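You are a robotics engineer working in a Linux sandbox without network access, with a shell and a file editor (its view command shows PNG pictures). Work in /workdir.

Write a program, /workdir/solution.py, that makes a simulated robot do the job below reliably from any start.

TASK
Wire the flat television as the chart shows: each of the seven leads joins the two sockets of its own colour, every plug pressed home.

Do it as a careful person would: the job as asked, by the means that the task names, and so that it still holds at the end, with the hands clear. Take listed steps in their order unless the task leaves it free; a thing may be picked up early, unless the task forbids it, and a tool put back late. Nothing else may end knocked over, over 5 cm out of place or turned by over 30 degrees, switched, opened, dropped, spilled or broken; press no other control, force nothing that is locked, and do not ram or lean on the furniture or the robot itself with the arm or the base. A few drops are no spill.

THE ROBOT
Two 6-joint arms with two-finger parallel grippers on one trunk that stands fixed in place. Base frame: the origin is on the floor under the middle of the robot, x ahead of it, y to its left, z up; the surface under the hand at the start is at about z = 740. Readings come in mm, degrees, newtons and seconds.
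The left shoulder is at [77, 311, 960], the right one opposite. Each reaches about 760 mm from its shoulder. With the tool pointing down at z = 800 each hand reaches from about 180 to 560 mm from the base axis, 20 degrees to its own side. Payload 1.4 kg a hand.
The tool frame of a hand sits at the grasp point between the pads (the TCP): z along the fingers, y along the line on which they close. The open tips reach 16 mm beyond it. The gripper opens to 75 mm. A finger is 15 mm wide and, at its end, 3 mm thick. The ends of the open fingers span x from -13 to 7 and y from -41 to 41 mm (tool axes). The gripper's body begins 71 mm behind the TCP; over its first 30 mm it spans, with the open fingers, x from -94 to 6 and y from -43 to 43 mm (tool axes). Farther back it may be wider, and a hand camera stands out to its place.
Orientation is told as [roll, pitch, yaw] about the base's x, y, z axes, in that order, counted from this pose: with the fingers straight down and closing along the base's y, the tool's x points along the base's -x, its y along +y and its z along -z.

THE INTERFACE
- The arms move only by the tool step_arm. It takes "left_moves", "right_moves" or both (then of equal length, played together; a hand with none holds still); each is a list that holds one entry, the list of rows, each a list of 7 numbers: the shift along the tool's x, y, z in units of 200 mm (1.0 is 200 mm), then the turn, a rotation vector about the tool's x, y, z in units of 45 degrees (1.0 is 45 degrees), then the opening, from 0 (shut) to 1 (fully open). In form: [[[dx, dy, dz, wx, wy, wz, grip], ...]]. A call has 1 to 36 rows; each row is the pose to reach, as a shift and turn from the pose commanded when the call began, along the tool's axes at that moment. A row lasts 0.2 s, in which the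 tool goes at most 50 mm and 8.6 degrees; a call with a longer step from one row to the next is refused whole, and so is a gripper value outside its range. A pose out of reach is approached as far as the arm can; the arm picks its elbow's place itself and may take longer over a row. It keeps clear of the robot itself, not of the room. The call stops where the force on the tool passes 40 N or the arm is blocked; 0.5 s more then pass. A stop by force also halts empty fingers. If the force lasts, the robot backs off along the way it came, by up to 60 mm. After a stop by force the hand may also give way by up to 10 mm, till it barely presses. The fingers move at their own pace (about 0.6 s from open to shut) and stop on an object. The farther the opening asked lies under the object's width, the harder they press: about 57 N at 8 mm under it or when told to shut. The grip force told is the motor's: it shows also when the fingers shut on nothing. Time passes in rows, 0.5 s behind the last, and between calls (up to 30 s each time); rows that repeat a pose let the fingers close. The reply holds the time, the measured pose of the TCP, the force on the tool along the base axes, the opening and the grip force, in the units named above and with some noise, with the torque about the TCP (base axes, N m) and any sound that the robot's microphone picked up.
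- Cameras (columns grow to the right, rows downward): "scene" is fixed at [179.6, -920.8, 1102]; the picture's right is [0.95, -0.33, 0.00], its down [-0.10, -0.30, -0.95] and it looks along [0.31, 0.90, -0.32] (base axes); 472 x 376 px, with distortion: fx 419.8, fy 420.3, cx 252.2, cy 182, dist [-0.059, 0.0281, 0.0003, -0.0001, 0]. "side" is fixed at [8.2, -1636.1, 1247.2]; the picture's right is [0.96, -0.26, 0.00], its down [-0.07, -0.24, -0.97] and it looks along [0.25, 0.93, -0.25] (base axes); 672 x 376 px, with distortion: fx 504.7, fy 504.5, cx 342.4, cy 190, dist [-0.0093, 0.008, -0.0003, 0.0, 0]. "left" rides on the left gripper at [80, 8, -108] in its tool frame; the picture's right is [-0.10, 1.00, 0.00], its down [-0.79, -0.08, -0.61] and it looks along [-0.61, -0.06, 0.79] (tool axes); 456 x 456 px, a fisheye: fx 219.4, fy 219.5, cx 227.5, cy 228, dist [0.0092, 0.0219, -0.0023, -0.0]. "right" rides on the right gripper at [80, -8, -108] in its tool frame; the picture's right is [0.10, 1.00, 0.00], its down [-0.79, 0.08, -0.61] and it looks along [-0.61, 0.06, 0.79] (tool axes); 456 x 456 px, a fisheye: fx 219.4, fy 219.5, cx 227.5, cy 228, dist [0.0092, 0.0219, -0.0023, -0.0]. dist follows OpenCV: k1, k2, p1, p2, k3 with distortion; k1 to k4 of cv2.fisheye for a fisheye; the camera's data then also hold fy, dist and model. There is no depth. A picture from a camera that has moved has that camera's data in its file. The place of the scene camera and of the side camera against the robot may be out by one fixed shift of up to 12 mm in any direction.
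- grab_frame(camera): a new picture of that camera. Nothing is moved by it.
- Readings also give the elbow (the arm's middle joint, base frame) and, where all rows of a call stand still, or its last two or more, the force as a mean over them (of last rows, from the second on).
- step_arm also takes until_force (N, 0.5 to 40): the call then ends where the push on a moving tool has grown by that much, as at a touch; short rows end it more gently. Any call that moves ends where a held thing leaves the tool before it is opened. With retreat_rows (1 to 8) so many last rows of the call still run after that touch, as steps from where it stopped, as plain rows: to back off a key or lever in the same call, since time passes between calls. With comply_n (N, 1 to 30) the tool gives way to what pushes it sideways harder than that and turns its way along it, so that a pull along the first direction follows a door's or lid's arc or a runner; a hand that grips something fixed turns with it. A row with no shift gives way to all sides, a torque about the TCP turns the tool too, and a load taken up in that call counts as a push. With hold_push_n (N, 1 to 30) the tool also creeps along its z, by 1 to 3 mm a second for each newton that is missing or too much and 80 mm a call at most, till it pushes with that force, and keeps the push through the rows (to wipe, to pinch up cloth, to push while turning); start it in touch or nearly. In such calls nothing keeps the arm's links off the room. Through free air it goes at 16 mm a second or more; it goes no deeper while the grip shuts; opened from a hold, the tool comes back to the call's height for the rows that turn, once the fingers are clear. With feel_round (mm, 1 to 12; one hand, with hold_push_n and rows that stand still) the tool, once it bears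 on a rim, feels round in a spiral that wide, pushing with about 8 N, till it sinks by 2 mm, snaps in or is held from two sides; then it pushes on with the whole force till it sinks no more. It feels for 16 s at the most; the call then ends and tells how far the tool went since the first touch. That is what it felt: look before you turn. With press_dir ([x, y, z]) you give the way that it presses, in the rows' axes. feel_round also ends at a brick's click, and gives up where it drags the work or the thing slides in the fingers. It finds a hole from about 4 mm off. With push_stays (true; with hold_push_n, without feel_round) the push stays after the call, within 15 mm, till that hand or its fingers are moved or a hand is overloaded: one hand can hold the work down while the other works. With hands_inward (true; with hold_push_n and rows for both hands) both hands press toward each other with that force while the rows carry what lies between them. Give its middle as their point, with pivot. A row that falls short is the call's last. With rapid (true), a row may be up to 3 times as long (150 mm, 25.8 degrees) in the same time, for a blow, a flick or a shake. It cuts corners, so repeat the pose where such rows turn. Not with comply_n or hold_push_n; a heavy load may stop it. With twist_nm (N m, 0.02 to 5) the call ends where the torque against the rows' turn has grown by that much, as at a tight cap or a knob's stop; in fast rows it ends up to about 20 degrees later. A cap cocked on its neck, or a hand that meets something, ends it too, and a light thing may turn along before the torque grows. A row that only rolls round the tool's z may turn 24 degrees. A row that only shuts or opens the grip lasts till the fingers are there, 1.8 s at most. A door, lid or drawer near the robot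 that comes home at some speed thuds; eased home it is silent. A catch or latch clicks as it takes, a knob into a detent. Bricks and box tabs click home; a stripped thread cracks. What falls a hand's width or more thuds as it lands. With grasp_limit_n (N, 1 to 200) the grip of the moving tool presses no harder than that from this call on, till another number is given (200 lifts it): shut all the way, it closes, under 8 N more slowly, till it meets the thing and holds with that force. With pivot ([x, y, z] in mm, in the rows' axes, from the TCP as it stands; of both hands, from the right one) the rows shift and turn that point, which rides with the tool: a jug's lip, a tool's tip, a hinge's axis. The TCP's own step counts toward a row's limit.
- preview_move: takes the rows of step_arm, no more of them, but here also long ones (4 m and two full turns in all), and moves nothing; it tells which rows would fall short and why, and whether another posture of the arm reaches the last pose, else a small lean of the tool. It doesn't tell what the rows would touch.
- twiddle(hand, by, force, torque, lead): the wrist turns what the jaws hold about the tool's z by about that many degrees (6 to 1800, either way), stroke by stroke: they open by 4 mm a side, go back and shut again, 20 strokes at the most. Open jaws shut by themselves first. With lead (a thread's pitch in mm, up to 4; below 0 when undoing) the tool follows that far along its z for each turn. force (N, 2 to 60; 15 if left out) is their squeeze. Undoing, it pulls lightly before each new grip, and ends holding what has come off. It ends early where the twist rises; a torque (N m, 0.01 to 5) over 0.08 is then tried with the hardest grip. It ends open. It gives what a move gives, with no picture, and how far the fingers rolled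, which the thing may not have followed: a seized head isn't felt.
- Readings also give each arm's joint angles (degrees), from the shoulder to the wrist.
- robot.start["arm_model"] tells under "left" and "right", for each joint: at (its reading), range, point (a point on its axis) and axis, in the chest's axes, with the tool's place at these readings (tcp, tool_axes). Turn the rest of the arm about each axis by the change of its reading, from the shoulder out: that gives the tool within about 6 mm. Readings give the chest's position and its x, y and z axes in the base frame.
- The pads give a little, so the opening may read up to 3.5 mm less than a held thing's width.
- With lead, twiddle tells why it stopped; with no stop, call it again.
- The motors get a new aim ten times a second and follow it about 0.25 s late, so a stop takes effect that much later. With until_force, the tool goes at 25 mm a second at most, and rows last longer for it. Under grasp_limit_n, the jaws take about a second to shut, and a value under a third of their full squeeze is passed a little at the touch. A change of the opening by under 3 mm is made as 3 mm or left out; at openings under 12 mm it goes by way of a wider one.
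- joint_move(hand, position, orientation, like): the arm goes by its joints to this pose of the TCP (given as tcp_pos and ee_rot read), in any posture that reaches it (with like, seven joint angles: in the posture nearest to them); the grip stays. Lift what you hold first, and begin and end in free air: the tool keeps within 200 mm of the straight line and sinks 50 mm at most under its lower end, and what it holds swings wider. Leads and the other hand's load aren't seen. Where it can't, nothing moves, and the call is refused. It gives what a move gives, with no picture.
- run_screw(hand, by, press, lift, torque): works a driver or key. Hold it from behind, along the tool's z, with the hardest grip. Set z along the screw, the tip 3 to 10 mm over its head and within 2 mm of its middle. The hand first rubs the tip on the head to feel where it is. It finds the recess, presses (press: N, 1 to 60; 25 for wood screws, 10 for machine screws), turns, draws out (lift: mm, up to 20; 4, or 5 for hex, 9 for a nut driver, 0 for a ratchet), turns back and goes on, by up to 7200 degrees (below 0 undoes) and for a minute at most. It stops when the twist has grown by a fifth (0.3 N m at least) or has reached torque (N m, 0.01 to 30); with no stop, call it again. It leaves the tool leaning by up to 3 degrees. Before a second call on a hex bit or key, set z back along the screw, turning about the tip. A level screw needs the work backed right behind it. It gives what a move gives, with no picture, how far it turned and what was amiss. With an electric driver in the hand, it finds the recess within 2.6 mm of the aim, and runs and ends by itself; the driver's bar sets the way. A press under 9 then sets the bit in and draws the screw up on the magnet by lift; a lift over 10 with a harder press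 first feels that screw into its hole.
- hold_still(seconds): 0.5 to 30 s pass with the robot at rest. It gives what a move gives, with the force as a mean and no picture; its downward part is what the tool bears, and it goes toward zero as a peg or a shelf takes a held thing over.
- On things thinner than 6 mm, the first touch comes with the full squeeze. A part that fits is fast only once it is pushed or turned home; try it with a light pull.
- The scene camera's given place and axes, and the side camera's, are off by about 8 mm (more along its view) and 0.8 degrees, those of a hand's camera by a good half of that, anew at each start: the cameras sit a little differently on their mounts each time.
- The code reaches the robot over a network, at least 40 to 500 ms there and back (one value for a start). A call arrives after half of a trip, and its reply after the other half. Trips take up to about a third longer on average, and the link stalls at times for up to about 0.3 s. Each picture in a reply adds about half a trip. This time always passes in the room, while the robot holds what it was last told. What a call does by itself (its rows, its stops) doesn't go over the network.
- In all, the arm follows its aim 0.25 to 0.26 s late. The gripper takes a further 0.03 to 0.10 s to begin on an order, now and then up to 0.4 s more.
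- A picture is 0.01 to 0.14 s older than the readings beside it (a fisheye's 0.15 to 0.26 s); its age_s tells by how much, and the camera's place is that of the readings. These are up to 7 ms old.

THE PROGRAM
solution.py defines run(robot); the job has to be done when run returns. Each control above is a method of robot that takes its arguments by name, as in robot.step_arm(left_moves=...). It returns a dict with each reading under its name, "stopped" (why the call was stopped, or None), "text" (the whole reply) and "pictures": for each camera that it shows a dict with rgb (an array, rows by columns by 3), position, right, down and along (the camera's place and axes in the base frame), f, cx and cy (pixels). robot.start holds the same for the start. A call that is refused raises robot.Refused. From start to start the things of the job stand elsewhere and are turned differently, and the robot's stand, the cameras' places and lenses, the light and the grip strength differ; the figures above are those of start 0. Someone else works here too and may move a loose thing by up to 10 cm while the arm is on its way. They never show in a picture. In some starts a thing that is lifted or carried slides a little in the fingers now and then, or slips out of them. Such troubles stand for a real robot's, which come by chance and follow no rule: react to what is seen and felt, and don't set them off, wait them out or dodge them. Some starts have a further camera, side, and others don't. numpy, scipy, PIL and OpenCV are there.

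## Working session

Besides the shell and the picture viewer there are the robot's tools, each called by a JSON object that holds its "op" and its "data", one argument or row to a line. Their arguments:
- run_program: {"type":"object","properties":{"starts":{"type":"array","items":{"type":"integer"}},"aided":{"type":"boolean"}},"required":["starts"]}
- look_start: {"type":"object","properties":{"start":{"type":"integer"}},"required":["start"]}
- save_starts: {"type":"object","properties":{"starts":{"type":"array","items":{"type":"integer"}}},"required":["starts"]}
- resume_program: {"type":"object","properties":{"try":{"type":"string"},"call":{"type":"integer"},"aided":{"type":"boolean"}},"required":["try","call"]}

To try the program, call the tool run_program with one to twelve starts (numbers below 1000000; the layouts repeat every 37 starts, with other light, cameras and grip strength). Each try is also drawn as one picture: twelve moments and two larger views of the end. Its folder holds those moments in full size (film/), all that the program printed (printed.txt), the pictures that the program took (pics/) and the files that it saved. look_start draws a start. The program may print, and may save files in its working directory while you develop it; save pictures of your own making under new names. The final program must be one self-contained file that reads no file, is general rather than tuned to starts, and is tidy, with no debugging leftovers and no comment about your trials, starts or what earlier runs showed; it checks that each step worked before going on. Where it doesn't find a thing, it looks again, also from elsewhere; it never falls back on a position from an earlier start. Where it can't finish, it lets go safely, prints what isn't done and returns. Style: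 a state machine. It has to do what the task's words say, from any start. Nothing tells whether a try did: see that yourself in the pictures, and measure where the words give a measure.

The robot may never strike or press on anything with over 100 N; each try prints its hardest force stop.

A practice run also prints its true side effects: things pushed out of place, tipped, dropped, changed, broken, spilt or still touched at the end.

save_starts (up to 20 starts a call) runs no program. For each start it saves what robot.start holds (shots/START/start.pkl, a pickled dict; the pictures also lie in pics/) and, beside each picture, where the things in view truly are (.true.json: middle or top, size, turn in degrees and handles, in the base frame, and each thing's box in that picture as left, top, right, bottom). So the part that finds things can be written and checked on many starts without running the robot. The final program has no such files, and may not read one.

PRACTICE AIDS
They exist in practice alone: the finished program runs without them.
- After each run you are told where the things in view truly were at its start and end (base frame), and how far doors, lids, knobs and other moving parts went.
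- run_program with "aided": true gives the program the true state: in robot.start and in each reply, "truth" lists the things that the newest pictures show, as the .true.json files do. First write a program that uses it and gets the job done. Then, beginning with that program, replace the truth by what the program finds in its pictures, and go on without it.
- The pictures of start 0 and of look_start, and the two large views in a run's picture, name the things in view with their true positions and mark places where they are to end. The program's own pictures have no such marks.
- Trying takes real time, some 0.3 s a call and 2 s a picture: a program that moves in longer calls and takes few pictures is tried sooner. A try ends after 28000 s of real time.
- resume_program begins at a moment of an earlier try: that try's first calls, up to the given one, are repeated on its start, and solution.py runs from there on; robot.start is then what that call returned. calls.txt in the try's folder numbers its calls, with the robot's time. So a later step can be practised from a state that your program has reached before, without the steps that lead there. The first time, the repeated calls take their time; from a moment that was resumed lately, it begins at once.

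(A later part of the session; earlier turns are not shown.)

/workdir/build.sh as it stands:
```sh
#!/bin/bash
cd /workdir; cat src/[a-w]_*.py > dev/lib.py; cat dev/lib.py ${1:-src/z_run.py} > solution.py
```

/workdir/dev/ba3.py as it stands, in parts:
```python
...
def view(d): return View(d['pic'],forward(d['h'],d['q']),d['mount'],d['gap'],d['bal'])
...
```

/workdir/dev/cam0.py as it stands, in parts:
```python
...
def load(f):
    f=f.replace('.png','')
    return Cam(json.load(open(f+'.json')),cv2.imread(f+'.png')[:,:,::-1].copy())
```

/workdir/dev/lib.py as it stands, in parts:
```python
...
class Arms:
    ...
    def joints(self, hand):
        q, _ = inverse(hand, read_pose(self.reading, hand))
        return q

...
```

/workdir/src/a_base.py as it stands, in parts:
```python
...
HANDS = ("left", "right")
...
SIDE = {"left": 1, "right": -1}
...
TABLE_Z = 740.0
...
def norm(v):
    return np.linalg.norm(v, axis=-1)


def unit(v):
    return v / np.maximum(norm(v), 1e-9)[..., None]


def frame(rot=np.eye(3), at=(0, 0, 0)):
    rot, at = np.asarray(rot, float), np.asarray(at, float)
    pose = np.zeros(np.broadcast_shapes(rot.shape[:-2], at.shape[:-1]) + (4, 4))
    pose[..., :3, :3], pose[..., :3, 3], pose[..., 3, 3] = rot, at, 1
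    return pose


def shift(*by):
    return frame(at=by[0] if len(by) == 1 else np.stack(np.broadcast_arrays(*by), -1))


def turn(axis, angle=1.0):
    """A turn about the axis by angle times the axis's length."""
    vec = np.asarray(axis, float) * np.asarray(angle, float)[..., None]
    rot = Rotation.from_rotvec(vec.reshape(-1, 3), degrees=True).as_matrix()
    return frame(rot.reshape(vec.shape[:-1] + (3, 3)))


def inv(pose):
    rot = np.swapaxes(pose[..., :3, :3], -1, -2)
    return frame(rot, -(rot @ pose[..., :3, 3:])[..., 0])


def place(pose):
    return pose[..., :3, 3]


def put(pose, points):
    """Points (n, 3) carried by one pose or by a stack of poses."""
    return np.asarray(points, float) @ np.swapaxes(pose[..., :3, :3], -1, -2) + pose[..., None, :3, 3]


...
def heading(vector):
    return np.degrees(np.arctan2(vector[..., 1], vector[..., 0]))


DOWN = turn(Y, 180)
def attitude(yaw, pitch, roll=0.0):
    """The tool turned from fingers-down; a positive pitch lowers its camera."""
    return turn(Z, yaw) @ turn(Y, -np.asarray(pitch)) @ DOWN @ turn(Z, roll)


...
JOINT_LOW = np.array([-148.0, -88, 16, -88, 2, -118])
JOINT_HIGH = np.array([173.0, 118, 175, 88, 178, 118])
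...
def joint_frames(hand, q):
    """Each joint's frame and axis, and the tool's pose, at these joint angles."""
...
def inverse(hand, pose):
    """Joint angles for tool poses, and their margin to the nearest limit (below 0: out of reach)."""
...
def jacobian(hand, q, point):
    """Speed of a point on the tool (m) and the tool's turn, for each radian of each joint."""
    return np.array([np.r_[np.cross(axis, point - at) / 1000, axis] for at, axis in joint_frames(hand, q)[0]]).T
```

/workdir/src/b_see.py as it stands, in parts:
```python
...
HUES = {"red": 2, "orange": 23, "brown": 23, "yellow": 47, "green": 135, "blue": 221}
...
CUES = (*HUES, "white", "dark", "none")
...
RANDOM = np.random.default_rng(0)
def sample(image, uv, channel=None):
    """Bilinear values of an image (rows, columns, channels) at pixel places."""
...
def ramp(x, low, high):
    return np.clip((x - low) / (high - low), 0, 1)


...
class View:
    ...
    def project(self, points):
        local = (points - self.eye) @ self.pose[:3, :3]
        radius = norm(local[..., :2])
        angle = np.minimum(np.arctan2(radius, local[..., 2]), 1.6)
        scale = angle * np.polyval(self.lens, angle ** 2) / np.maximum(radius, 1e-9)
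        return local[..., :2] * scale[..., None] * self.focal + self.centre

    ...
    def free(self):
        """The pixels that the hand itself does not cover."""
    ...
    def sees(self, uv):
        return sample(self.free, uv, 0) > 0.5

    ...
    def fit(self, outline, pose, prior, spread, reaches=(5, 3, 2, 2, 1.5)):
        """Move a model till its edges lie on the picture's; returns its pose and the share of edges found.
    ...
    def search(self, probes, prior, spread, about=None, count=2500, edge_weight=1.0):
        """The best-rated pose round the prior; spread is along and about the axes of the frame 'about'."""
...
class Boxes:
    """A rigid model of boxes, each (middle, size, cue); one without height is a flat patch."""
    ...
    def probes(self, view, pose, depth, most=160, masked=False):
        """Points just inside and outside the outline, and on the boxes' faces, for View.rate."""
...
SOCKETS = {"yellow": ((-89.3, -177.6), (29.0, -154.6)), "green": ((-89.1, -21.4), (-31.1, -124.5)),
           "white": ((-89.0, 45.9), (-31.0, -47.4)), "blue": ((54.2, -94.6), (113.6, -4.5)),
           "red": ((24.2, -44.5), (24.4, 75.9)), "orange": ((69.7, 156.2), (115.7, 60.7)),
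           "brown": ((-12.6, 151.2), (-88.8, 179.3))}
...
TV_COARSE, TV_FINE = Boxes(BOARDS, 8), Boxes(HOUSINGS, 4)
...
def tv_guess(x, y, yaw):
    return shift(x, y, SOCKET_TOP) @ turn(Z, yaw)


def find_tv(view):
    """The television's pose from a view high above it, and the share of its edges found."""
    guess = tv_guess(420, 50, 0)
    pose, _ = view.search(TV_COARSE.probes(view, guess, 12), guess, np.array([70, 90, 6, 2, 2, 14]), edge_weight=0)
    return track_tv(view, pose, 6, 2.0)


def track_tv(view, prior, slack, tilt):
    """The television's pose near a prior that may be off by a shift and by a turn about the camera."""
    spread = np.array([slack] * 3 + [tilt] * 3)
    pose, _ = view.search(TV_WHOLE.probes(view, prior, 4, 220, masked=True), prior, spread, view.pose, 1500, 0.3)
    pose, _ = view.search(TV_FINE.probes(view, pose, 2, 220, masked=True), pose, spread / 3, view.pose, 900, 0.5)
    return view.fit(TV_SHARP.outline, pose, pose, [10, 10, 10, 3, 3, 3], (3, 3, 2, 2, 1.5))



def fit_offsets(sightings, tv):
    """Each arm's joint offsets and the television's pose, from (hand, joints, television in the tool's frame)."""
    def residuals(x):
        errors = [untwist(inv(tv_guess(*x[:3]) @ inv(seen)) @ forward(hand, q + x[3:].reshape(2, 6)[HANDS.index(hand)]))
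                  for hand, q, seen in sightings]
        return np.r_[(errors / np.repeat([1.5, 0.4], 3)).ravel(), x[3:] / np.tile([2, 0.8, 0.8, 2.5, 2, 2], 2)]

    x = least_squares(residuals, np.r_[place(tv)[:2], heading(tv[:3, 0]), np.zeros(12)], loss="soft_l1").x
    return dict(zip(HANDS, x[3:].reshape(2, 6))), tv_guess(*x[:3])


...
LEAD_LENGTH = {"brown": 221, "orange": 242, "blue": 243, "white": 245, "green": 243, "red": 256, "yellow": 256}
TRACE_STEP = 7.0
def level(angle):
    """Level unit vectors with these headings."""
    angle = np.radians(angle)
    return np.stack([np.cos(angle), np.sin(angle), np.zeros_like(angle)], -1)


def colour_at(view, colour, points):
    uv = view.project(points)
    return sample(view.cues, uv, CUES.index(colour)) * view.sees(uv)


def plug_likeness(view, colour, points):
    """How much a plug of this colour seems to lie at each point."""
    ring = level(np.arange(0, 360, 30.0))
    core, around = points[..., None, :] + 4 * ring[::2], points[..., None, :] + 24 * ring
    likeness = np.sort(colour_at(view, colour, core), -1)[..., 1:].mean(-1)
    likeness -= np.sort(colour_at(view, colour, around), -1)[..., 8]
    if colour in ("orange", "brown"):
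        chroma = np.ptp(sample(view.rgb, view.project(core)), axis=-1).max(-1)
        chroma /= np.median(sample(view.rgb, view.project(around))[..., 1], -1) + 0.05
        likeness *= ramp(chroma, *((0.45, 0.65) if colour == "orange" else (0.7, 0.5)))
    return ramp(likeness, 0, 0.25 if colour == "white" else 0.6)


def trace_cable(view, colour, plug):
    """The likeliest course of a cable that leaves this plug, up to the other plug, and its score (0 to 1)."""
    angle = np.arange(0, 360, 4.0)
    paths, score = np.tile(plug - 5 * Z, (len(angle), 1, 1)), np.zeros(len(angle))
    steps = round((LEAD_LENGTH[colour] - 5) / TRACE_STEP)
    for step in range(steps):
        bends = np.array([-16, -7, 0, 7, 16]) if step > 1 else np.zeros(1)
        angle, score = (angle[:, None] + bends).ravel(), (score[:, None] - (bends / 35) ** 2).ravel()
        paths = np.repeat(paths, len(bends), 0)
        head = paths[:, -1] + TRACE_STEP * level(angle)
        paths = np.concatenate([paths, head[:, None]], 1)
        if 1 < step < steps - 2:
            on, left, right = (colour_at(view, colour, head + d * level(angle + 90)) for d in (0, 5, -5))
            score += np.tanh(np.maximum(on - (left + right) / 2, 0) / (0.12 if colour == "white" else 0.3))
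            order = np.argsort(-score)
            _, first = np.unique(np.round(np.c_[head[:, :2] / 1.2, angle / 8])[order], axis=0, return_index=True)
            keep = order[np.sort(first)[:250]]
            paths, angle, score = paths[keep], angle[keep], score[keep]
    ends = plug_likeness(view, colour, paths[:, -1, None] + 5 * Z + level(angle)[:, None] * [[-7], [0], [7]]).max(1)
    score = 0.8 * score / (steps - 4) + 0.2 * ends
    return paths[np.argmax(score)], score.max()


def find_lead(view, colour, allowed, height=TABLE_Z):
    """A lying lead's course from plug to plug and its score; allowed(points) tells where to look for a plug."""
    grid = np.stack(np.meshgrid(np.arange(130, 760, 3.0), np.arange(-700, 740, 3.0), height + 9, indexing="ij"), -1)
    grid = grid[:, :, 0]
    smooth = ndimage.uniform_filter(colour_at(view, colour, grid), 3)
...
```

```bash
cd /workdir; cat > src/c_plan.py <<'E'
# ---------------------------------------------------------------- planning

# Balls (x, y, z, radius) that stand for a hand; a finger's y counts from its pad.
FINGER_BALLS = np.array([(3, 2, 12, 4), (-4, 2, 11, 4), (2, 3, 0, 5), (-14, 3, -1, 5), (0, 6, -17, 7), (-28, 6, -18, 7),
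                         (-4, 10, -38, 11), (-46, 9, -40, 10), (-7, 14, -60, 15), (-45, 14, -60, 15), (-78, 12, -62, 14)])
BODY_BALLS = np.array([*((x, y, -86, 19) for x in (-77, -44, -11) for y in (-26, 26)), (-44, 0, -122, 34),
                       (10, 0, -128, 9), (35, 0, -128, 9), (60, 0, -128, 9), (90, 0, -125, 21)])
RADII = np.r_[FINGER_BALLS[:, 3].repeat(2), BODY_BALLS[:, 3], 40, 38, 45, 42, 42, 45, 50, 45]
TIPS, FINGERS = 8, 2 * len(FINGER_BALLS)
CAMERA = np.array([80.0, 0, -108])


def lack(value, wanted):
    """0 where a value is as large as wanted, 1 where it is zero, and more below that."""
    return np.square(np.maximum(wanted - value, 0) / wanted)


def optimise(cost, centre, spread, count=400):
    """The cheapest vector that random search finds round a centre, and its cost; cost takes a stack of them."""
    x = np.vstack([centre, centre + RANDOM.normal(size=(2 * count, len(centre))) * spread])
    for width in (0.5, 0.3, 0.17, 0.09, 0.04, 0.0):
        costs = cost(x)
        elite = x[np.argsort(costs)[:max(2, int(40 * width))]]
        noise = RANDOM.normal(size=(count // 2, len(centre))) * RANDOM.uniform(0.2, 1.3, (count // 2, 1))
        x = np.vstack([elite, elite[RANDOM.integers(len(elite), size=count // 2)] + noise * width * spread])
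    return elite[0], float(costs.min())


class Posture:
    """An arm at a stack of joint angles, as balls."""

    def __init__(self, hand, q, gap, margin=None):
        joints, self.tool = joint_frames(hand, q)
        self.hand, self.q = hand, q
        self.margin = np.minimum(q - JOINT_LOW, JOINT_HIGH - q).min(-1) if margin is None else margin
        fingers = (FINGER_BALLS[:, None, :3] + [0, gap / 2, 0]) * [[1, 1, 1], [1, -1, 1]]
        (shoulder, _), (elbow, _), (knuckle, _), (wrist, axis) = joints[1:5]
        links = [wrist, wrist + 74 * SIDE[hand] * axis, *(knuckle + t * (elbow - knuckle) for t in np.linspace(0, 1, 5)),
                 (shoulder + elbow) / 2]
        self.balls = np.concatenate([put(self.tool, np.vstack([*fingers, BODY_BALLS[:, :3]])), np.stack(links, -2)], -2)

    @classmethod
    def at(cls, hand, pose, gap):
        q, margin = inverse(hand, pose)
        return cls(hand, q, gap, margin)

    def distance(self, points, radii, skip=0):
        """The least distance to other balls, leaving out the first of its own."""
        own = self.balls[..., skip:, :]
        squares = (np.square(own).sum(-1)[..., None] + np.square(points).sum(-1)[..., None, :]
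                   - 2 * own @ np.swapaxes(points, -1, -2))
        return (np.sqrt(np.maximum(squares, 0)) - RADII[skip:, None] - radii).min((-1, -2))

    def crowding(self, other, meeting=False):
        """The cost of being near the other arm; where the hands meet, their fingers may come close."""
        skip = FINGERS if meeting else 0
        return 3 * lack(np.minimum(self.distance(other.balls, RADII, skip), other.distance(self.balls, RADII, skip)), 35)


def cable_curve(start, out, end, back, count=9):
    """Points on a slack cable that leaves its two ends in these directions."""
    start, out, end, back = np.broadcast_arrays(start, out, end, back)
    handle = 25 + 0.3 * norm(end - start)[..., None]
    t = np.linspace(0, 1, count)[:, None]
    weights = np.hstack([(1 - t) ** 3, 3 * t * (1 - t) ** 2, 3 * t ** 2 * (1 - t), t ** 3])
    return weights @ np.stack([start, start + handle * out, end + handle * back, end], -2)


def box_distance(points, low, high):
    outside = np.maximum(np.subtract(low, points), points - high)
    return norm(np.maximum(outside, 0)) + np.minimum(outside.max(-1), 0)


class Room:
    """What stands about: the table, the robot's stand, the television with its seated plugs, and the chart."""

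    def __init__(self):
        self.tv, self.seated = tv_guess(420, 50, 0), set()

    def socket(self, colour, index):
        return self.tv @ shift(*SOCKETS[colour][index], 0)

    def local(self, points):
        return (points - place(self.tv)) @ self.tv[:3, :3]

    def on_table(self, points):
        """Whether points lie beside the television and the chart."""
        x, y, _ = np.moveaxis(self.local(points), -1, 0)
        return (x < -128) | (np.abs(y) > np.where(x > 165, 300, 212))

    def clearance(self, points):
        local = self.local(points)
        chart = np.maximum(0.94 * (185 + 0.35 * local[..., 2] - local[..., 0]), np.abs(local[..., 1]) - 290)
        return np.minimum.reduce([points[..., 2] - TABLE_Z, box_distance(local, (-118, -206, -99), (138, 206, -3)), chart,
                                  box_distance(points, (-200, -435, 0), (168, 435, 846)),
                                  norm(points[..., :2] - [-20, 0]) - 60])

    def plugs(self, sockets):
        return put(self.tv, [(*SOCKETS[colour][index], z) for colour, index in sockets for z in (10, 24)])

    def arch(self, colour):
        """Points on the cable of a lead that is wired."""
        a, b = put(self.tv, [(*xy, 20) for xy in SOCKETS[colour]])
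        return cable_curve(a, 1.4 * Z, b, 1.4 * Z)[1:-1]

    def tangle(self, posture, sockets, skip=0):
        """The cost of being near the plugs in these sockets and near the cables between them."""
        cost = 3 * lack(posture.distance(self.plugs(sockets), 10, skip), 12) if sockets else 0
        arches = [self.arch(colour) for colour, index in sockets if index == 0 and (colour, 1) in sockets]
        return cost + (0.15 * np.minimum(lack(posture.distance(np.vstack(arches), 3), 25), 3) if arches else 0)

    def strain(self, posture, room=30, skip=0):
        """The cost of a posture: near a joint's limit, near straight, or nearer than room to anything."""
        clearance = (self.clearance(posture.balls) - RADII)[..., skip:].min(-1)
        base = posture.distance(np.array([[60, -300 * SIDE[posture.hand], z] for z in (890, 960)]), 60)
        return (3 * lack(posture.margin, 9) + 0.5 * lack(posture.q[..., 2] - JOINT_LOW[2], 35)
                + 3 * lack(clearance, room) + 3 * lack(base, 30) + self.tangle(posture, self.seated, skip))


# ---------------------------------------------------------------- how plugs are held and seated

# A plug's frame lies in the middle of its body: z points to the tongue, x across its 13 mm, y across its 16 mm.
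PLUG_TIP, PLUG_BACK, SEAT_HEIGHT = 17.0, 10.0, 10.0
GRASP_POINT, GRASP_TILT = np.array([2.0, 0, 14.5]), 51.0
CABLE_POINT, STUB = np.array([0.0, 0, 12.0]), 45.0
LEAN, SIDE_LEAN = 9.0, 5.0
JOINT_STIFFNESS = np.array([80.0, 80, 80, 10, 10, 10])


def plug_grasp(wide):
    """A plug's pose in the hand that seats it, gripped across its wide or its narrow way."""
    return shift(GRASP_POINT) @ turn(Y, GRASP_TILT) @ turn(Z, 0 if wide else 90)


def cable_grasp(wide):
    """A plug's pose in a hand that holds its cable just behind it."""
    return shift(CABLE_POINT) @ turn(Y, 90) @ turn(Z, 0 if wide else 90) @ shift(0, 0, STUB)


def pressing(hand, q, point, force):
    """How far the joints' aims have to lead for a force at a point."""
    return np.degrees(jacobian(hand, q, point)[:3].T @ force / JOINT_STIFFNESS)


class Berth:
    """One way for a hand to seat a plug: the socket, and the hand's heading on the television."""

    def __init__(self, hand, colour, index, yaw):
        self.hand, self.colour, self.index, self.yaw, self.wide = hand, colour, index, yaw, yaw == 0
        self.key = colour, index

    def mouth(self, tv):
        """The middle of the socket's mouth, with x along the hand's heading."""
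        return tv @ shift(*SOCKETS[self.colour][self.index], 0) @ turn(Z, self.yaw)

    def plug(self, tv, tip, lean=0.0, side=0.0):
        """The plug's pose with its tip here, leaning away from the hand and to the left."""
        return (self.mouth(tv) @ shift(tip) @ turn(Y, lean) @ turn(X, -side) @ DOWN @ turn(Z, 0 if self.wide else 90)
                @ shift(0, 0, -PLUG_TIP))

    def tool(self, tv, height, lean=0.0, side=0.0):
        return self.plug(tv, height * Z, lean, side) @ inv(plug_grasp(self.wide))

    def postures(self, tv):
        poses = [self.tool(tv, SEAT_HEIGHT - PLUG_TIP), self.tool(tv, 3, LEAN, SIDE_LEAN), self.tool(tv, 40, LEAN)]
        return Posture.at(self.hand, np.array(poses), 22)

    def cost(self, room):
        postures = self.postures(room.tv)
        q = postures.q[0] + pressing(self.hand, postures.q[0], place(self.mouth(room.tv)), -30 * Z)
        return room.strain(postures, 3, FINGERS).max() + lack(Posture(self.hand, q, 22).margin, 6)


def wirings(room, colour):
    """The ways to wire a lead, each (cost, first berth, second berth)."""
    ways = []
    for hand in HANDS:
        berths = [Berth(hand, colour, index, yaw) for index in (0, 1) for yaw in (-90, 0, 90)]
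        costs = {berth: berth.cost(room) for berth in berths}
        for first, second in ((a, b) for a in berths for b in berths if a.index != b.index):
            ahead = unit(put(inv(second.mouth(room.tv)), [place(first.mouth(room.tv))])[0])[0]
            ways.append((costs[first] + costs[second] + room.tangle(second.postures(room.tv), {first.key}).max()
                         + 0.4 * max(0.2 - ahead, 0) + 0.1 * (first.wide + second.wide), first, second))
    return sorted(ways, key=lambda way: way[0])[:8]


def plan_order(room, nearer):
    """The leads' order and wirings, so that hands stay clear of what is wired; nearer tells each lead's side."""
    options = {}
    for colour, hand in nearer.items():
        options[colour] = []
        for cost, first, second in wirings(room, colour):
            handovers = 1 if first.hand == hand else 2 * second.wide
            clash = {other: sum(room.tangle(berth.postures(room.tv), {(other, 0), (other, 1)}).max()
                                for berth in (first, second)) for other in nearer if other != colour}
            options[colour].append((cost + 0.3 * handovers, clash, (first, second)))
    plans = {frozenset(): (0.0, [])}
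    for _ in nearer:
        longer = {}
        for done, (total, steps) in plans.items():
            for colour in (colour for colour in nearer if colour not in done):
                for cost, clash, berths in options[colour]:
                    cost += total + sum(clash[other] for other in done)
                    if cost < longer.get(done | {colour}, (np.inf,))[0]:
                        longer[done | {colour}] = cost, steps + [berths]
        plans = longer
    return plans[frozenset(nearer)]
E
./build.sh dev/x1.py; cd dev; cat > t.py <<'E'
from u import *
T=pickle.load(open('tvs.pkl','rb')); print(type(T), list(T.items())[0] if isinstance(T,dict) else T[0])
E
python t.py
```

```text
<class 'dict'> (0, (np.float64(447.0), np.float64(-19.0), -10))
```

```bash
cd /workdir/dev; cat > t.py <<'E'
from u import *
T=pickle.load(open('tvs.pkl','rb'))
N=dict(yellow=('yK','yM'),green=('gS','gM'),white=('wS','wM'),blue=('bM','bP'),red=('rM','rP'),orange=('oP','oB'),brown=('nP','nI'))
near=dict(blue='left',yellow='left',green='left',orange='left',white='right',brown='right',red='right')
T.update({'a':(300,170,15),'b':(300,170,-15),'c':(500,-40,15),'d':(500,-40,-15),'e':(500,170,15),'f':(500,170,-15),'g':(300,-40,15)})
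for s,t in T.items():
    r=Room(); r.tv=tv_guess(*t); t0=time.time(); c,P=plan_order(r,near)
    print(s,np.array(t).round(),round(c,1),' '.join(f"{a.hand[0].upper()}:{N[a.colour][a.index]}{'<^>'[1-a.yaw//90]}{N[b.colour][b.index]}{'<^>'[1-b.yaw//90]}"+(f'({a.cost(r):.1f},{b.cost(r):.1f})' if a.cost(r)+b.cost(r)>.3 else '') for a,b in P),round(time.time()-t0,1))
E
python t.py
```

```text
0 [447. -19. -10.] 0.6 R:gS<gM< L:oB^oP^ L:wM>wS> L:rM>rP> R:bP<bM< R:yM<yK< L:nP>nI> 0.9
1 [306.  53.   2.] 0.3 R:gS<gM< L:wM>wS> L:rM>rP> R:oP<oB< R:bP<bM< R:yM<yK< L:nP>nI> 0.9
2 [414.  23.   2.] 0.3 R:gS<gM< L:wM>wS> L:rM>rP> R:bP<bM< R:yM<yK< L:oB>oP> L:nP>nI> 0.9
3 [396. 101.  -3.] 6.3 R:nI<nP<(0.1,5.3) L:rM>rP> R:bP<bM< R:wS<wM< R:gS<gM< R:yM<yK< L:oB>oP> 0.9
4 [417.  -1.  -8.] 0.5 R:gS<gM< L:oB^oP> L:wM>wS> L:rM>rP> R:bP<bM< R:yM<yK< L:nP>nI> 0.8
5 [399. 107.  -1.] 10.7 R:nI<nP<(0.1,9.6) L:rM>rP> R:bP<bM< R:wS<wM< R:gS<gM< R:yM<yK< L:oB>oP> 0.8
6 [357.  38.  10.] 0.1 R:gS<gM< L:wM>wS> L:rM>rP> R:oP<oB< R:bP<bM< R:yM<yK< L:nP>nI> 0.9
7 [402. 128.   4.] 10.1 L:bM>bP> R:gS<gM< R:yM<yK< L:wM>wS> L:rM>rP> L:oB>oP> L:nP>nI>(0.0,9.4) 0.8
8 [489.  50.   1.] 1.0 L:bP^bM^ R:gS<gM< R:yM<yK< L:oB^oP> L:wM>wS> L:rM>rP> L:nP>nI> 0.9
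9 [489.  77.  -5.] 1.4 L:bP^bM^ R:gS<gM< R:yM<yK< L:oB^oP^ L:wM>wS> L:rM>rP> L:nI^nP> 0.8
10 [444.  26.  -6.] 0.5 R:gS<gM< L:oB^oP> L:wM>wS> L:rM>rP> R:bP<bM< R:yM<yK< L:nP>nI> 0.8
11 [474. -28. -14.] 0.8 R:gS<gM< L:oB^oP^ L:wM>wS> R:rP<rM< R:bP<bM< R:yM<yK< L:nP>nI> 0.8
12 [468.  89.   7.] 0.8 L:bM>bP> R:gS<gM< L:wM>wS> L:rM>rP> L:oB>oP> R:yM<yK< L:nP>nI> 0.9
13 [426. 137.   1.] 8.2 L:bM>bP> L:rM>rP> L:nP^nI<(0.0,6.9) R:wS<wM< R:gS<gM< R:yM<yK< L:oB>oP> 0.8
14 [399.  98.   2.] 1.4 R:bP^bM< R:nI<nP< R:wS<wM< R:gS<gM< R:yM<yK< L:rM>rP> L:oB>oP> 0.9
15 [474.  26.   2.] 0.6 R:bP^bM< R:gS<gM< L:oB^oP> R:yM<yK< L:wM>wS> L:rM>rP> L:nP>nI> 0.9
16 [399.  89.  10.] 0.4 R:bP^bM< R:gS<gM< L:wM>wS> L:rM>rP> L:oB>oP> R:yM<yK< L:nP>nI> 0.8
17 [438. -13.  -2.] 0.5 R:gS<gM< L:oB^oP> L:wM>wS> L:rM>rP> R:bP<bM< R:yM<yK< L:nP>nI> 0.8
18 [345. 155.   2.] 27.1 L:rM>rP> R:bP<bM< L:oB>oP^ L:nP>nI<(10.1,16.0) R:wS<wM< R:gS<gM< R:yM<yK< 0.8
19 [402.  26.  -3.] 0.3 R:gS<gM< L:wM>wS> L:rM>rP> R:bP<bM< R:yM<yK< L:oB>oP> L:nP>nI> 0.8
a [300 170  15] 19.3 R:bP^bM< R:nI<nP<(9.6,6.7) R:wS<wM< R:gS<gM< R:yM<yK< L:rM>rP> L:oB>oP>(0.0,1.8) 0.8
b [300 170 -15] 40.5 L:yK>yM>(8.8,0.0) L:gM>gS> L:oB^oP^ L:nI<nP< L:wM>wS>(0.0,26.0) R:rP<rM< R:bP<bM< 0.8
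c [500 -40  15] 2.0 R:bP^bM^ R:yM^yK> R:gS^gM< L:oB^oP> L:wM>wS> L:rM>rP> L:nP>nI> 0.9
d [500 -40 -15] 1.2 R:gS<gM< L:oB^oP^ L:wM>wS> R:rP<rM< R:bP<bM< R:yM<yK< L:nP^nI> 0.8
e [500 170  15] 1.3 L:bP^bM^ R:gS<gM< R:yM^yK< L:wM>wS> L:rM>rP> L:oB>oP> L:nP>nI> 0.9
f [500 170 -15] 2.2 L:bP^bM^ L:oB^oP^ L:nI<nP< L:rP^rM> L:wM^wS< R:gS<gM< R:yM<yK< 0.8
g [300 -40  15] 28.2 R:nI<nP<(8.8,0.0) L:rM>rP> R:oP<oB< R:bP<bM< R:wS<wM< R:gS<gM< R:yM<yK<(0.1,18.6) 0.8
```

```bash
cd /workdir/dev; cat > t.py <<'E'
from u import *
T=pickle.load(open('tvs.pkl','rb'))
T.update({'a':(300,170,15),'b':(300,170,-15),'g':(300,-40,15),'h':(340,160,-12)})
P=np.array([-45,-35,-20,0,20,30,40,45,51]); print(P)
for s in (3,7,13,18,'h','a','b'):
    r=Room(); r.tv=tv_guess(*T[s])
    for i in (1,0):
      o=''
      for yaw in (-90,90,0):
        pose=r.socket('brown',i)@shift(0,0,10)@attitude(yaw,P)@shift(-GRASP_POINT); p=Posture.at('left',pose,22)
        cl=(r.clearance(p.balls)-RADII)[:,FINGERS:].min(1)
        o+=f' |{yaw:3d} '+' '.join(f'{m:3.0f}'+('*' if c<2 else ' ') for m,c in zip(p.margin,cl))
      print(s,'PI'[i],place(r.socket('brown',i))[:2].round(),o)
E
python t.py
```

```text
[-45 -35 -20   0  20  30  40  45  51]
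3 I [317. 285.]  |-90  39   45   45   39   24   16    6    1   -6  | 90  40   46   45   38   23   15    5   -0   -7  |  0  -0   11   29   51   29   19*   8*   3*  -3*
3 P [391. 253.]  |-90  28   35   43   41   30   24   17   12    7  | 90  39   44   41   31   19   12    5    0   -6  |  0 -39*  -9*  16   44   48   36   25   20   15 
7 I [301. 301.]  |-90  37   44   44   37   27   19    9    3   -4  | 90  44   45   40   35   19   10    0   -5  -12  |  0   3   15   31   47   26   15*   5*   0*  -6*
7 P [379. 278.]  |-90  26   34   43   44   33   27   19   15    9  | 90  44   48   40   28   16    9    1   -4  -10  |  0 -23*  -3*  19   46   44   33   22   17   12 
13 I [334. 315.]  |-90  40   46   48   35   22   14    5   -0   -7  | 90  36   43   50   40   26   18    9    4   -2  |  0  -5    8   26   51   33   23   12*   7*   1*
13 P [411. 288.]  |-90  28   35   42   38   28   22   15   11    5  | 90  35   41   43   33   22   15    8    3   -2  |  0 -53* -20*  12   42   52   40   29   24   18 
18 I [250. 331.]  |-90  40   34   28   25   15    4   -8  -14  -21  | 90  38   43   35   27   25   19    7    0   -8  |  0  13   23   37   35   16    6*  -3*  -8* -13*
18 P [327. 306.]  |-90  38   44   48   39   25   17    7    2   -5  | 90  39   46   47   37   23   15    6    0   -6  |  0  -3*   9*  27   51   32   21   10*   5*  -1*
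h I [290. 354.]  |-90  32   29   28   14   -3  -11  -20  -24  -30  | 90  23   32   43   40   31   29   27   27   23  |  0   7   18   33   45   26   17*   8*   4*  -1*
h P [359. 311.]  |-90  45   44   35   23   10    2   -7  -11  -17  | 90  23   32   42   50   39   33   26   22   16  |  0 -11*   3*  23   48   39   29   18   14    8 
a I [168. 320.]  |-90  34*  27*  19*  11   10    4  -13  -20  -28* | 90  30*  24*  16*  10   11   -4  -19  -25  -32* |  0  27   34   33   17    3   -3* -18* -33*  -8*
a P [249. 313.]  |-90  36   43   36   27   24   23   11    4   -5  | 90  36   31   26   23   10   -0  -12  -17  -24  |  0  14*  23*  38   34   15    6*  -3*  -8* -13*
b I [261. 366.]  |-90  22   19   19    6  -11  -19  -27  -31  -36  | 90  22   31   43   35   24   21   18   18   18  |  0  14   24   38   38   21   14*   7*   4*   0*
b P [327. 319.]  |-90  42   39   32   19    4   -4  -13  -18  -23  | 90  23   32   43   47   39   38   30   26   19  |  0  -1*  11*  28   51   32   22   13*   8*   3*
```

```bash
cd /workdir; python - <<'E'
s=open('src/b_see.py').read()
a=s.index('def find_tv'); b=s.index('def track_tv')
s=s[:a]+'''def find_tv(view, guess, slack):
    """The television's pose from a view high above it, and the share of its edges found."""
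    spread = np.array([slack, slack, 6, 2, 2, 3 + slack / 8])
    pose, _ = view.search(TV_COARSE.probes(view, guess, 12), guess, spread, edge_weight=0)
    return track_tv(view, pose, 6, 2.0)


'''+s[b:]
a=s.index('def fit_offsets')
s=s[:a]+'''# A plug's frame lies in the middle of its body: z points to the tongue, x across its 13 mm, y across its 16 mm.
PLUG_TIP, PLUG_BACK, SEAT_HEIGHT = 17.0, 10.0, 10.0
PLUGS = {colour: Boxes([((0, 0, 0), (13, 16, 20), colour), ((0, 0, 13.5), (6.2, 12.4, 7), "none"),
                        ((0, 0, -20), (3.4, 3.4, 20), colour)], 1.8) for colour in SOCKETS}


def find_plug(view, colour, prior, spread):
    """A plug's pose near a prior (spread: along and about the plug's axes), and the share of its edges found."""
    model, spread = PLUGS[colour], np.array(spread, float)
    pose = prior
    if spread[:3].max() > 4:
        pose, _ = view.search(model.probes(view, pose, 2.5), pose, spread * [1, 1, 1, 0.5, 0.5, 0], edge_weight=0.4)
    pose, _ = view.search(model.probes(view, pose, 1.2), pose, np.minimum(spread, [3, 3, 3, 5, 5, 8]), count=900)
    return view.fit(model.outline, pose, prior, spread, (3, 3, 2, 2, 1.5, 1.5))


'''+s[a:]
a=s.index('def plug_likeness'); 
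s=s[:a]+'''def plug_likeness(view, colour, points):
    """How much a plug of this colour seems to lie at each point."""
    ring = level(np.arange(0, 360, 30.0))
    core, edge, around = (points[..., None, :] + radius * ring for radius in (4, 11, 24))
    likeness = np.sort(colour_at(view, colour, core), -1)[..., 2:].mean(-1)
    likeness -= np.sort(colour_at(view, colour, around), -1)[..., 9]
    if colour in ("orange", "brown"):
        chroma = np.ptp(sample(view.rgb, view.project(np.concatenate([core, edge], -2))), axis=-1).max(-1)
        chroma /= np.median(sample(view.rgb, view.project(around))[..., 1], -1) + 0.05
        likeness *= ramp(chroma, *((0.5, 0.7) if colour == "orange" else (0.7, 0.5)))
    return ramp(likeness, 0, 0.2 if colour == "white" else 0.6)


def trace_cable(view, colour, plug, whole):
    """The likeliest course of a cable that leaves this plug, whole or a stretch, and its score (0 to 1)."""
    angle = np.arange(0, 360, 4.0)
    paths, score = np.tile(plug - 5 * Z, (len(angle), 1, 1)), np.zeros(len(angle))
    steps = round((LEAD_LENGTH[colour] - 5 if whole else 90) / TRACE_STEP)
    for step in range(steps):
        bends = np.array([-16, -7, 0, 7, 16]) if step > 1 else np.zeros(1)
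        angle, score = (angle[:, None] + bends).ravel(), (score[:, None] - (bends / 35) ** 2).ravel()
        paths = np.repeat(paths, len(bends), 0)
        head = paths[:, -1] + TRACE_STEP * level(angle)
        paths = np.concatenate([paths, head[:, None]], 1)
        if 1 < step < steps - 2:
            on, *beside = (colour_at(view, colour, head + d * level(angle + 90)) for d in (0, 5, -5, 11, -11))
            ridge = on - (np.sort(beside, 0)[2] if colour == "white" else np.maximum(*beside[:2]))
            score += np.tanh(np.maximum(ridge, 0) / (0.1 if colour == "white" else 0.3))
            order = np.argsort(-score)
            _, first = np.unique(np.round(np.c_[head[:, :2] / 1.2, angle / 8])[order], axis=0, return_index=True)
            keep = order[np.sort(first)[:250]]
            paths, angle, score = paths[keep], angle[keep], score[keep]
    score = score / (steps - 4)
    if whole:
        ends = paths[:, -1, None] + 5 * Z + level(angle)[:, None] * [[-7], [0], [7]]
        score *= 0.7 + 0.3 * plug_likeness(view, colour, ends).max(1)
    return paths[np.argmax(score)], score.max()


def find_lead(view, colour, allowed, height=TABLE_Z, whole=True):
    """A lying lead's course from a plug on, and its score; allowed(points) tells where to look for that plug."""
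    grid = np.stack(np.meshgrid(np.arange(130, 800, 3.0), np.arange(-700, 740, 3.0), height + 9, indexing="ij"), -1)
    grid = grid[:, :, 0]
    smooth = ndimage.uniform_filter(colour_at(view, colour, grid), 3)
    spots = grid[(smooth > ndimage.uniform_filter(smooth, 13) + 0.06) & allowed(grid)]
    likeness = plug_likeness(view, colour, spots)
    best = None, 0.0
    for _ in range(5):
        if likeness.max(initial=0) < 0.3:
            break
        near = norm(spots - spots[np.argmax(likeness)])
        path, score = trace_cable(view, colour, np.average(spots[near < 16], 0, likeness[near < 16] ** 3), whole)
        best = max(best, (path, score * (0.6 + 0.4 * likeness.max())), key=lambda found: found[1])
        likeness = likeness * (near > 20)
    return best


def clutter(view, colour, points):
    """How much of other leads lies at each point of the table."""
    uv = view.project(points)
    cues = sample(view.cues, uv)
    others = [i for i, name in enumerate(HUES) if HUES[name] != HUES.get(colour)]
    white = cues[..., CUES.index("white")]
    white = ramp(white - np.median(white), 0.1, 0.25) * (colour != "white")
    return np.maximum(cues[..., others].max(-1) * (cues[..., CUES.index(colour)] < 0.5 + (colour == "white")), white) * view.sees(uv)
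'''
open('src/b_see.py','w').write(s)

s=open('src/c_plan.py').read()
a=s.index('# ---------------------------------------------------------------- how plugs')
s=s[:a]+'''# ---------------------------------------------------------------- how plugs are held and seated

GRASP_POINT, CABLE_POINT, STUB = np.array([2.0, 0, 14.5]), np.array([0.0, 0, 12.0]), 45.0
FLAT_TILT, STEEP_TILT = 51.0, 39.0
LEAN, SIDE_LEAN = 9.0, 5.0
BEND = 22.0
JOINT_STIFFNESS = np.array([80.0, 80, 80, 10, 10, 10])


class Hold:
    """How a hand holds a lead: the near plug's pose in the tool's frame, and how far behind it the grip is."""

    def __init__(self, plug, stub=0.0):
        self.plug, self.stub = plug, stub
        self.wide = abs(plug[1, 1]) > abs(plug[1, 0])
        self.tilt = np.degrees(np.arctan2(plug[0, 2], plug[2, 2]))

    @classmethod
    def on_plug(cls, wide, tilt):
        return cls(shift(GRASP_POINT) @ turn(Y, tilt) @ turn(Z, 0 if wide else 90))

    @classmethod
    def on_cable(cls, wide, tilt=90.0, stub=STUB):
        return cls(shift(CABLE_POINT) @ turn(Y, tilt) @ turn(Z, 0 if wide else 90) @ shift(0, 0, stub), stub)

    def outlet(self, tool):
        """Where the free cable leaves the hand, and in which direction."""
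        plug = tool @ self.plug
        return place(plug) - max(self.stub, PLUG_BACK) * plug[..., :3, 2], -plug[..., :3, 2]

    def free_length(self, colour):
        return LEAD_LENGTH[colour] - 7 - PLUG_BACK - max(self.stub, PLUG_BACK)

    def hanging(self, tool, colour):
        """The far plug's pose when it hangs free."""
        start, way = self.outlet(tool)
        angle = np.arccos(np.clip(-way[..., 2:], -1, 1))
        drop = self.free_length(colour) + PLUG_BACK - 2 * BEND * (1 - np.cos(angle / 2))
        at = start + unit(way * [1, 1, 0]) * 2 * BEND * np.sin(angle / 2) - drop * Z
        rot = turn(unit(np.cross(way, -Z)), np.degrees(angle[..., 0])) @ tool @ self.plug @ turn(X, 180)
        return frame(rot[..., :3, :3], at)


def pressing(hand, q, point, force):
    """How far the joints' aims have to lead for a force at a point."""
    return np.degrees(jacobian(hand, q, point)[:3].T @ force / JOINT_STIFFNESS)


class Berth:
    """One way for a hand to seat a plug: the socket, the hand's heading on the television, and its tilt."""

    def __init__(self, hand, colour, index, yaw, tilt):
        self.hand, self.colour, self.index, self.yaw = hand, colour, index, yaw
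        self.key, self.hold = (colour, index), Hold.on_plug(yaw == 0, tilt)
        self.steep = tilt < FLAT_TILT

    def mouth(self, tv):
        """The middle of the socket's mouth, with x along the hand's heading."""
        return tv @ shift(*SOCKETS[self.colour][self.index], 0) @ turn(Z, self.yaw)

    def plug(self, tv, tip, lean=0.0, side=0.0):
        """The plug's pose with its tip here, leaning away from the hand and to the left."""
        return (self.mouth(tv) @ shift(tip) @ turn(Y, lean) @ turn(X, -side) @ DOWN
                @ turn(Z, 0 if self.hold.wide else 90) @ shift(0, 0, -PLUG_TIP))

    def seated(self, tv):
        return self.plug(tv, (SEAT_HEIGHT - PLUG_TIP) * Z)

    def postures(self, tv):
        """The arm with the plug home, at the socket's mouth, and above it."""
        plugs = [self.seated(tv), self.plug(tv, 3 * Z, LEAN, SIDE_LEAN), self.plug(tv, 40 * Z, LEAN)]
        return Posture.at(self.hand, np.array(plugs) @ inv(self.hold.plug), 22)

    def cost(self, room):
        postures = self.postures(room.tv)
        q = postures.q[0] + pressing(self.hand, postures.q[0], place(self.mouth(room.tv)), -30 * Z)
        return (room.strain(postures, 3, FINGERS).max() + lack(Posture(self.hand, q, 22).margin, 4)
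                + 0.1 * self.hold.wide + 0.3 * self.steep)


def wirings(room, colour):
    """The ways to wire a lead, each (cost, first berth, second berth)."""
    ways = []
    for hand in HANDS:
        berths = [Berth(hand, colour, index, yaw, tilt)
                  for index in (0, 1) for yaw in (-90, 0, 90) for tilt in (FLAT_TILT, STEEP_TILT)]
        costs = {berth: berth.cost(room) for berth in berths}
        for second in berths:
            other = colour, 1 - second.index
            ahead = unit(place(inv(second.mouth(room.tv)) @ room.socket(*other)))[0]
            cost = costs[second] + room.tangle(second.postures(room.tv), {other}).max() + 0.4 * max(0.2 - ahead, 0)
            ways += [(cost + costs[first] + 0.3 * first.steep, first, second) for first in berths if first.key == other]
    return sorted(ways, key=lambda way: way[0])[:16]


def plan_order(room, nearer):
    """The leads' order and wirings, so that hands stay clear of what is wired; nearer tells each lead's side."""
    options = {}
    for colour, hand in nearer.items():
        options[colour] = []
        for cost, first, second in wirings(room, colour):
            handovers = 1 if first.hand == hand else 2 * second.hold.wide
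            postures = [berth.postures(room.tv) for berth in (first, second)]
            clash = {other: sum(room.tangle(posture, {(other, 0), (other, 1)}).max() for posture in postures)
                     for other in nearer if other != colour}
            options[colour].append((cost + 0.3 * handovers, clash, (first, second)))
    plans = {frozenset(): (0.0, [])}
    for _ in nearer:
        longer = {}
        for done, (total, steps) in plans.items():
            for colour in (colour for colour in nearer if colour not in done):
                for cost, clash, berths in options[colour]:
                    cost += total + sum(clash[other] for other in done)
                    if cost < longer.get(done | {colour}, (np.inf,))[0]:
                        longer[done | {colour}] = cost, steps + [berths]
        plans = longer
    return plans[frozenset(nearer)][1]
'''
s=s.replace('''        skip = FINGERS if meeting else 0
        return 3 * lack(np.minimum(self.distance(other.balls, RADII, skip), other.distance(self.balls, RADII, skip)), 35)''','''        if not meeting:
            return 3 * lack(self.distance(other.balls, RADII), 30)
        return 3 * lack(np.minimum(self.distance(other.balls, RADII, FINGERS), other.distance(self.balls, RADII, FINGERS)), 25)''')
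open('src/c_plan.py','w').write(s)
E
./build.sh dev/x1.py; cd dev; cat > t.py <<'E'
from u import *
T=pickle.load(open('tvs.pkl','rb'))
N=dict(yellow=('yK','yM'),green=('gS','gM'),white=('wS','wM'),blue=('bM','bP'),red=('rM','rP'),orange=('oP','oB'),brown=('nP','nI'))
near=dict(blue='left',yellow='left',green='left',orange='left',white='right',brown='right',red='right')
T.update({'h':(340,160,-12),'i':(340,160,12),'j':(305,60,-12),'k':(305,-20,12)})
nm=lambda a:N[a.colour][a.index]+'<^>'[1-a.yaw//90]+'!'*a.steep
for s,t in T.items():
    r=Room(); r.tv=tv_guess(*t); t0=time.time(); P=plan_order(r,near); o=''
    for a,b in P:
        o+=f" {a.hand[0].upper()}:{nm(a)}{nm(b)}"+(f'({a.cost(r):.1f},{b.cost(r):.1f})' if a.cost(r)+b.cost(r)>.7 else ''); r.seated|={a.key,b.key}
    print(s,o,round(time.time()-t0,1))
E
python t.py
```

```text
0  R:gS<gM< L:oB^oP^ L:wM>wS> L:rM>rP> R:bP<bM< R:yM<yK< L:nP>nI> 0.6
1  R:gS<gM< L:wM>wS> L:rM>rP> R:oP<oB< R:bP<bM< L:nP>nI> R:yM<yK< 0.6
2  R:gS<gM< L:wM>wS> L:rM>rP> R:bP<bM< R:yM<yK< L:oB>oP> L:nP>nI> 0.6
3  R:gS<gM< L:wM>wS> L:rM>rP> L:oB>oP> R:bP<bM< R:yM<yK< L:nP^nI>! 0.6
4  R:gS<gM< L:oB^oP> L:wM>wS> L:rM>rP> R:bP<bM< R:yM<yK< L:nP>nI> 0.6
5  R:gS<gM< L:wM>wS> L:rM>rP> R:bP<bM< L:oB>oP> R:yM<yK< L:nP>nI>! 0.6
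6  R:gS<gM< L:wM>wS> L:rM>rP> R:oP<oB< R:bP<bM< R:yM<yK< L:nP>nI> 0.6
7  L:bM>bP> R:gS<gM< R:yM<yK< L:wM>wS> L:rM>rP> L:oB>oP> L:nP>nI>! 0.6
8  L:bP^bM^ R:gS<gM< R:yM<yK< L:oB^oP> L:wM>wS> L:rM>rP> L:nP>nI> 0.6
9  L:bP^bM^ R:gS<gM< R:yM<yK< L:oB^oP^ L:wM>wS> L:rM>rP> L:nP>nI>! 0.6
10  R:gS<gM< L:oB^oP> L:wM>wS> L:rM>rP> R:bP<bM< R:yM<yK< L:nP>nI> 0.6
11  R:gS<gM< L:oB^oP^ L:wM>wS> R:rP<rM< R:bP<bM< R:yM<yK< L:nP>nI> 0.6
12  L:bM>bP> R:gS<gM< L:wM>wS> R:yM<yK< L:rM>rP> L:oB>oP> L:nP>nI> 0.6
13  L:bM>bP> R:gS<gM< R:yM<yK< L:wM>wS> L:rM>rP> L:oB>oP> L:nP^nI>!(0.1,0.7) 0.6
14  R:bP^bM< R:gS<gM< R:yM<yK< L:wM>wS> L:rM>rP> L:oB>oP> L:nP>nI>! 0.6
15  R:bP^bM< R:gS<gM< R:yM<yK< L:oB^oP> L:wM>wS> L:rM>rP> L:nP>nI> 0.6
16  R:bP^bM< R:gS<gM< R:yM<yK< L:wM>wS> L:rM>rP> L:oB>oP> L:nP>nI> 0.6
17  R:gS<gM< L:oB^oP> L:wM>wS> L:rM>rP> R:bP<bM< R:yM<yK< L:nP>nI> 0.6
18  L:rM>rP> R:bP<bM< L:oB>oP^ L:nI<!nP>! R:wS<wM< R:gS<gM< R:yM<yK< 0.6
19  R:gS<gM< L:wM>wS> L:rM>rP> R:bP<bM< R:yM<yK< L:oB>oP> L:nP>nI> 0.6
h  L:yK>yM> L:oB^oP^ L:nI<nP< L:gM>gS>! L:wM>wS>! L:rM>rP>! R:bP<bM< 0.6
i  R:gS<gM< R:yM<yK< L:wM>wS> L:bM>bP> L:rM>rP> L:oB>oP> L:nP>!nI>!(0.3,3.4) 0.6
j  L:yM>yK>! R:nI<nP< L:gM>gS>! L:wM>wS>! L:rM>rP> R:oP<oB< R:bP<bM< 0.6
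k  R:nP<nI<! L:rM>rP> R:oP<oB< R:bP<bM< R:wS<wM< R:gS<gM< R:yM<yK<! 0.6
```

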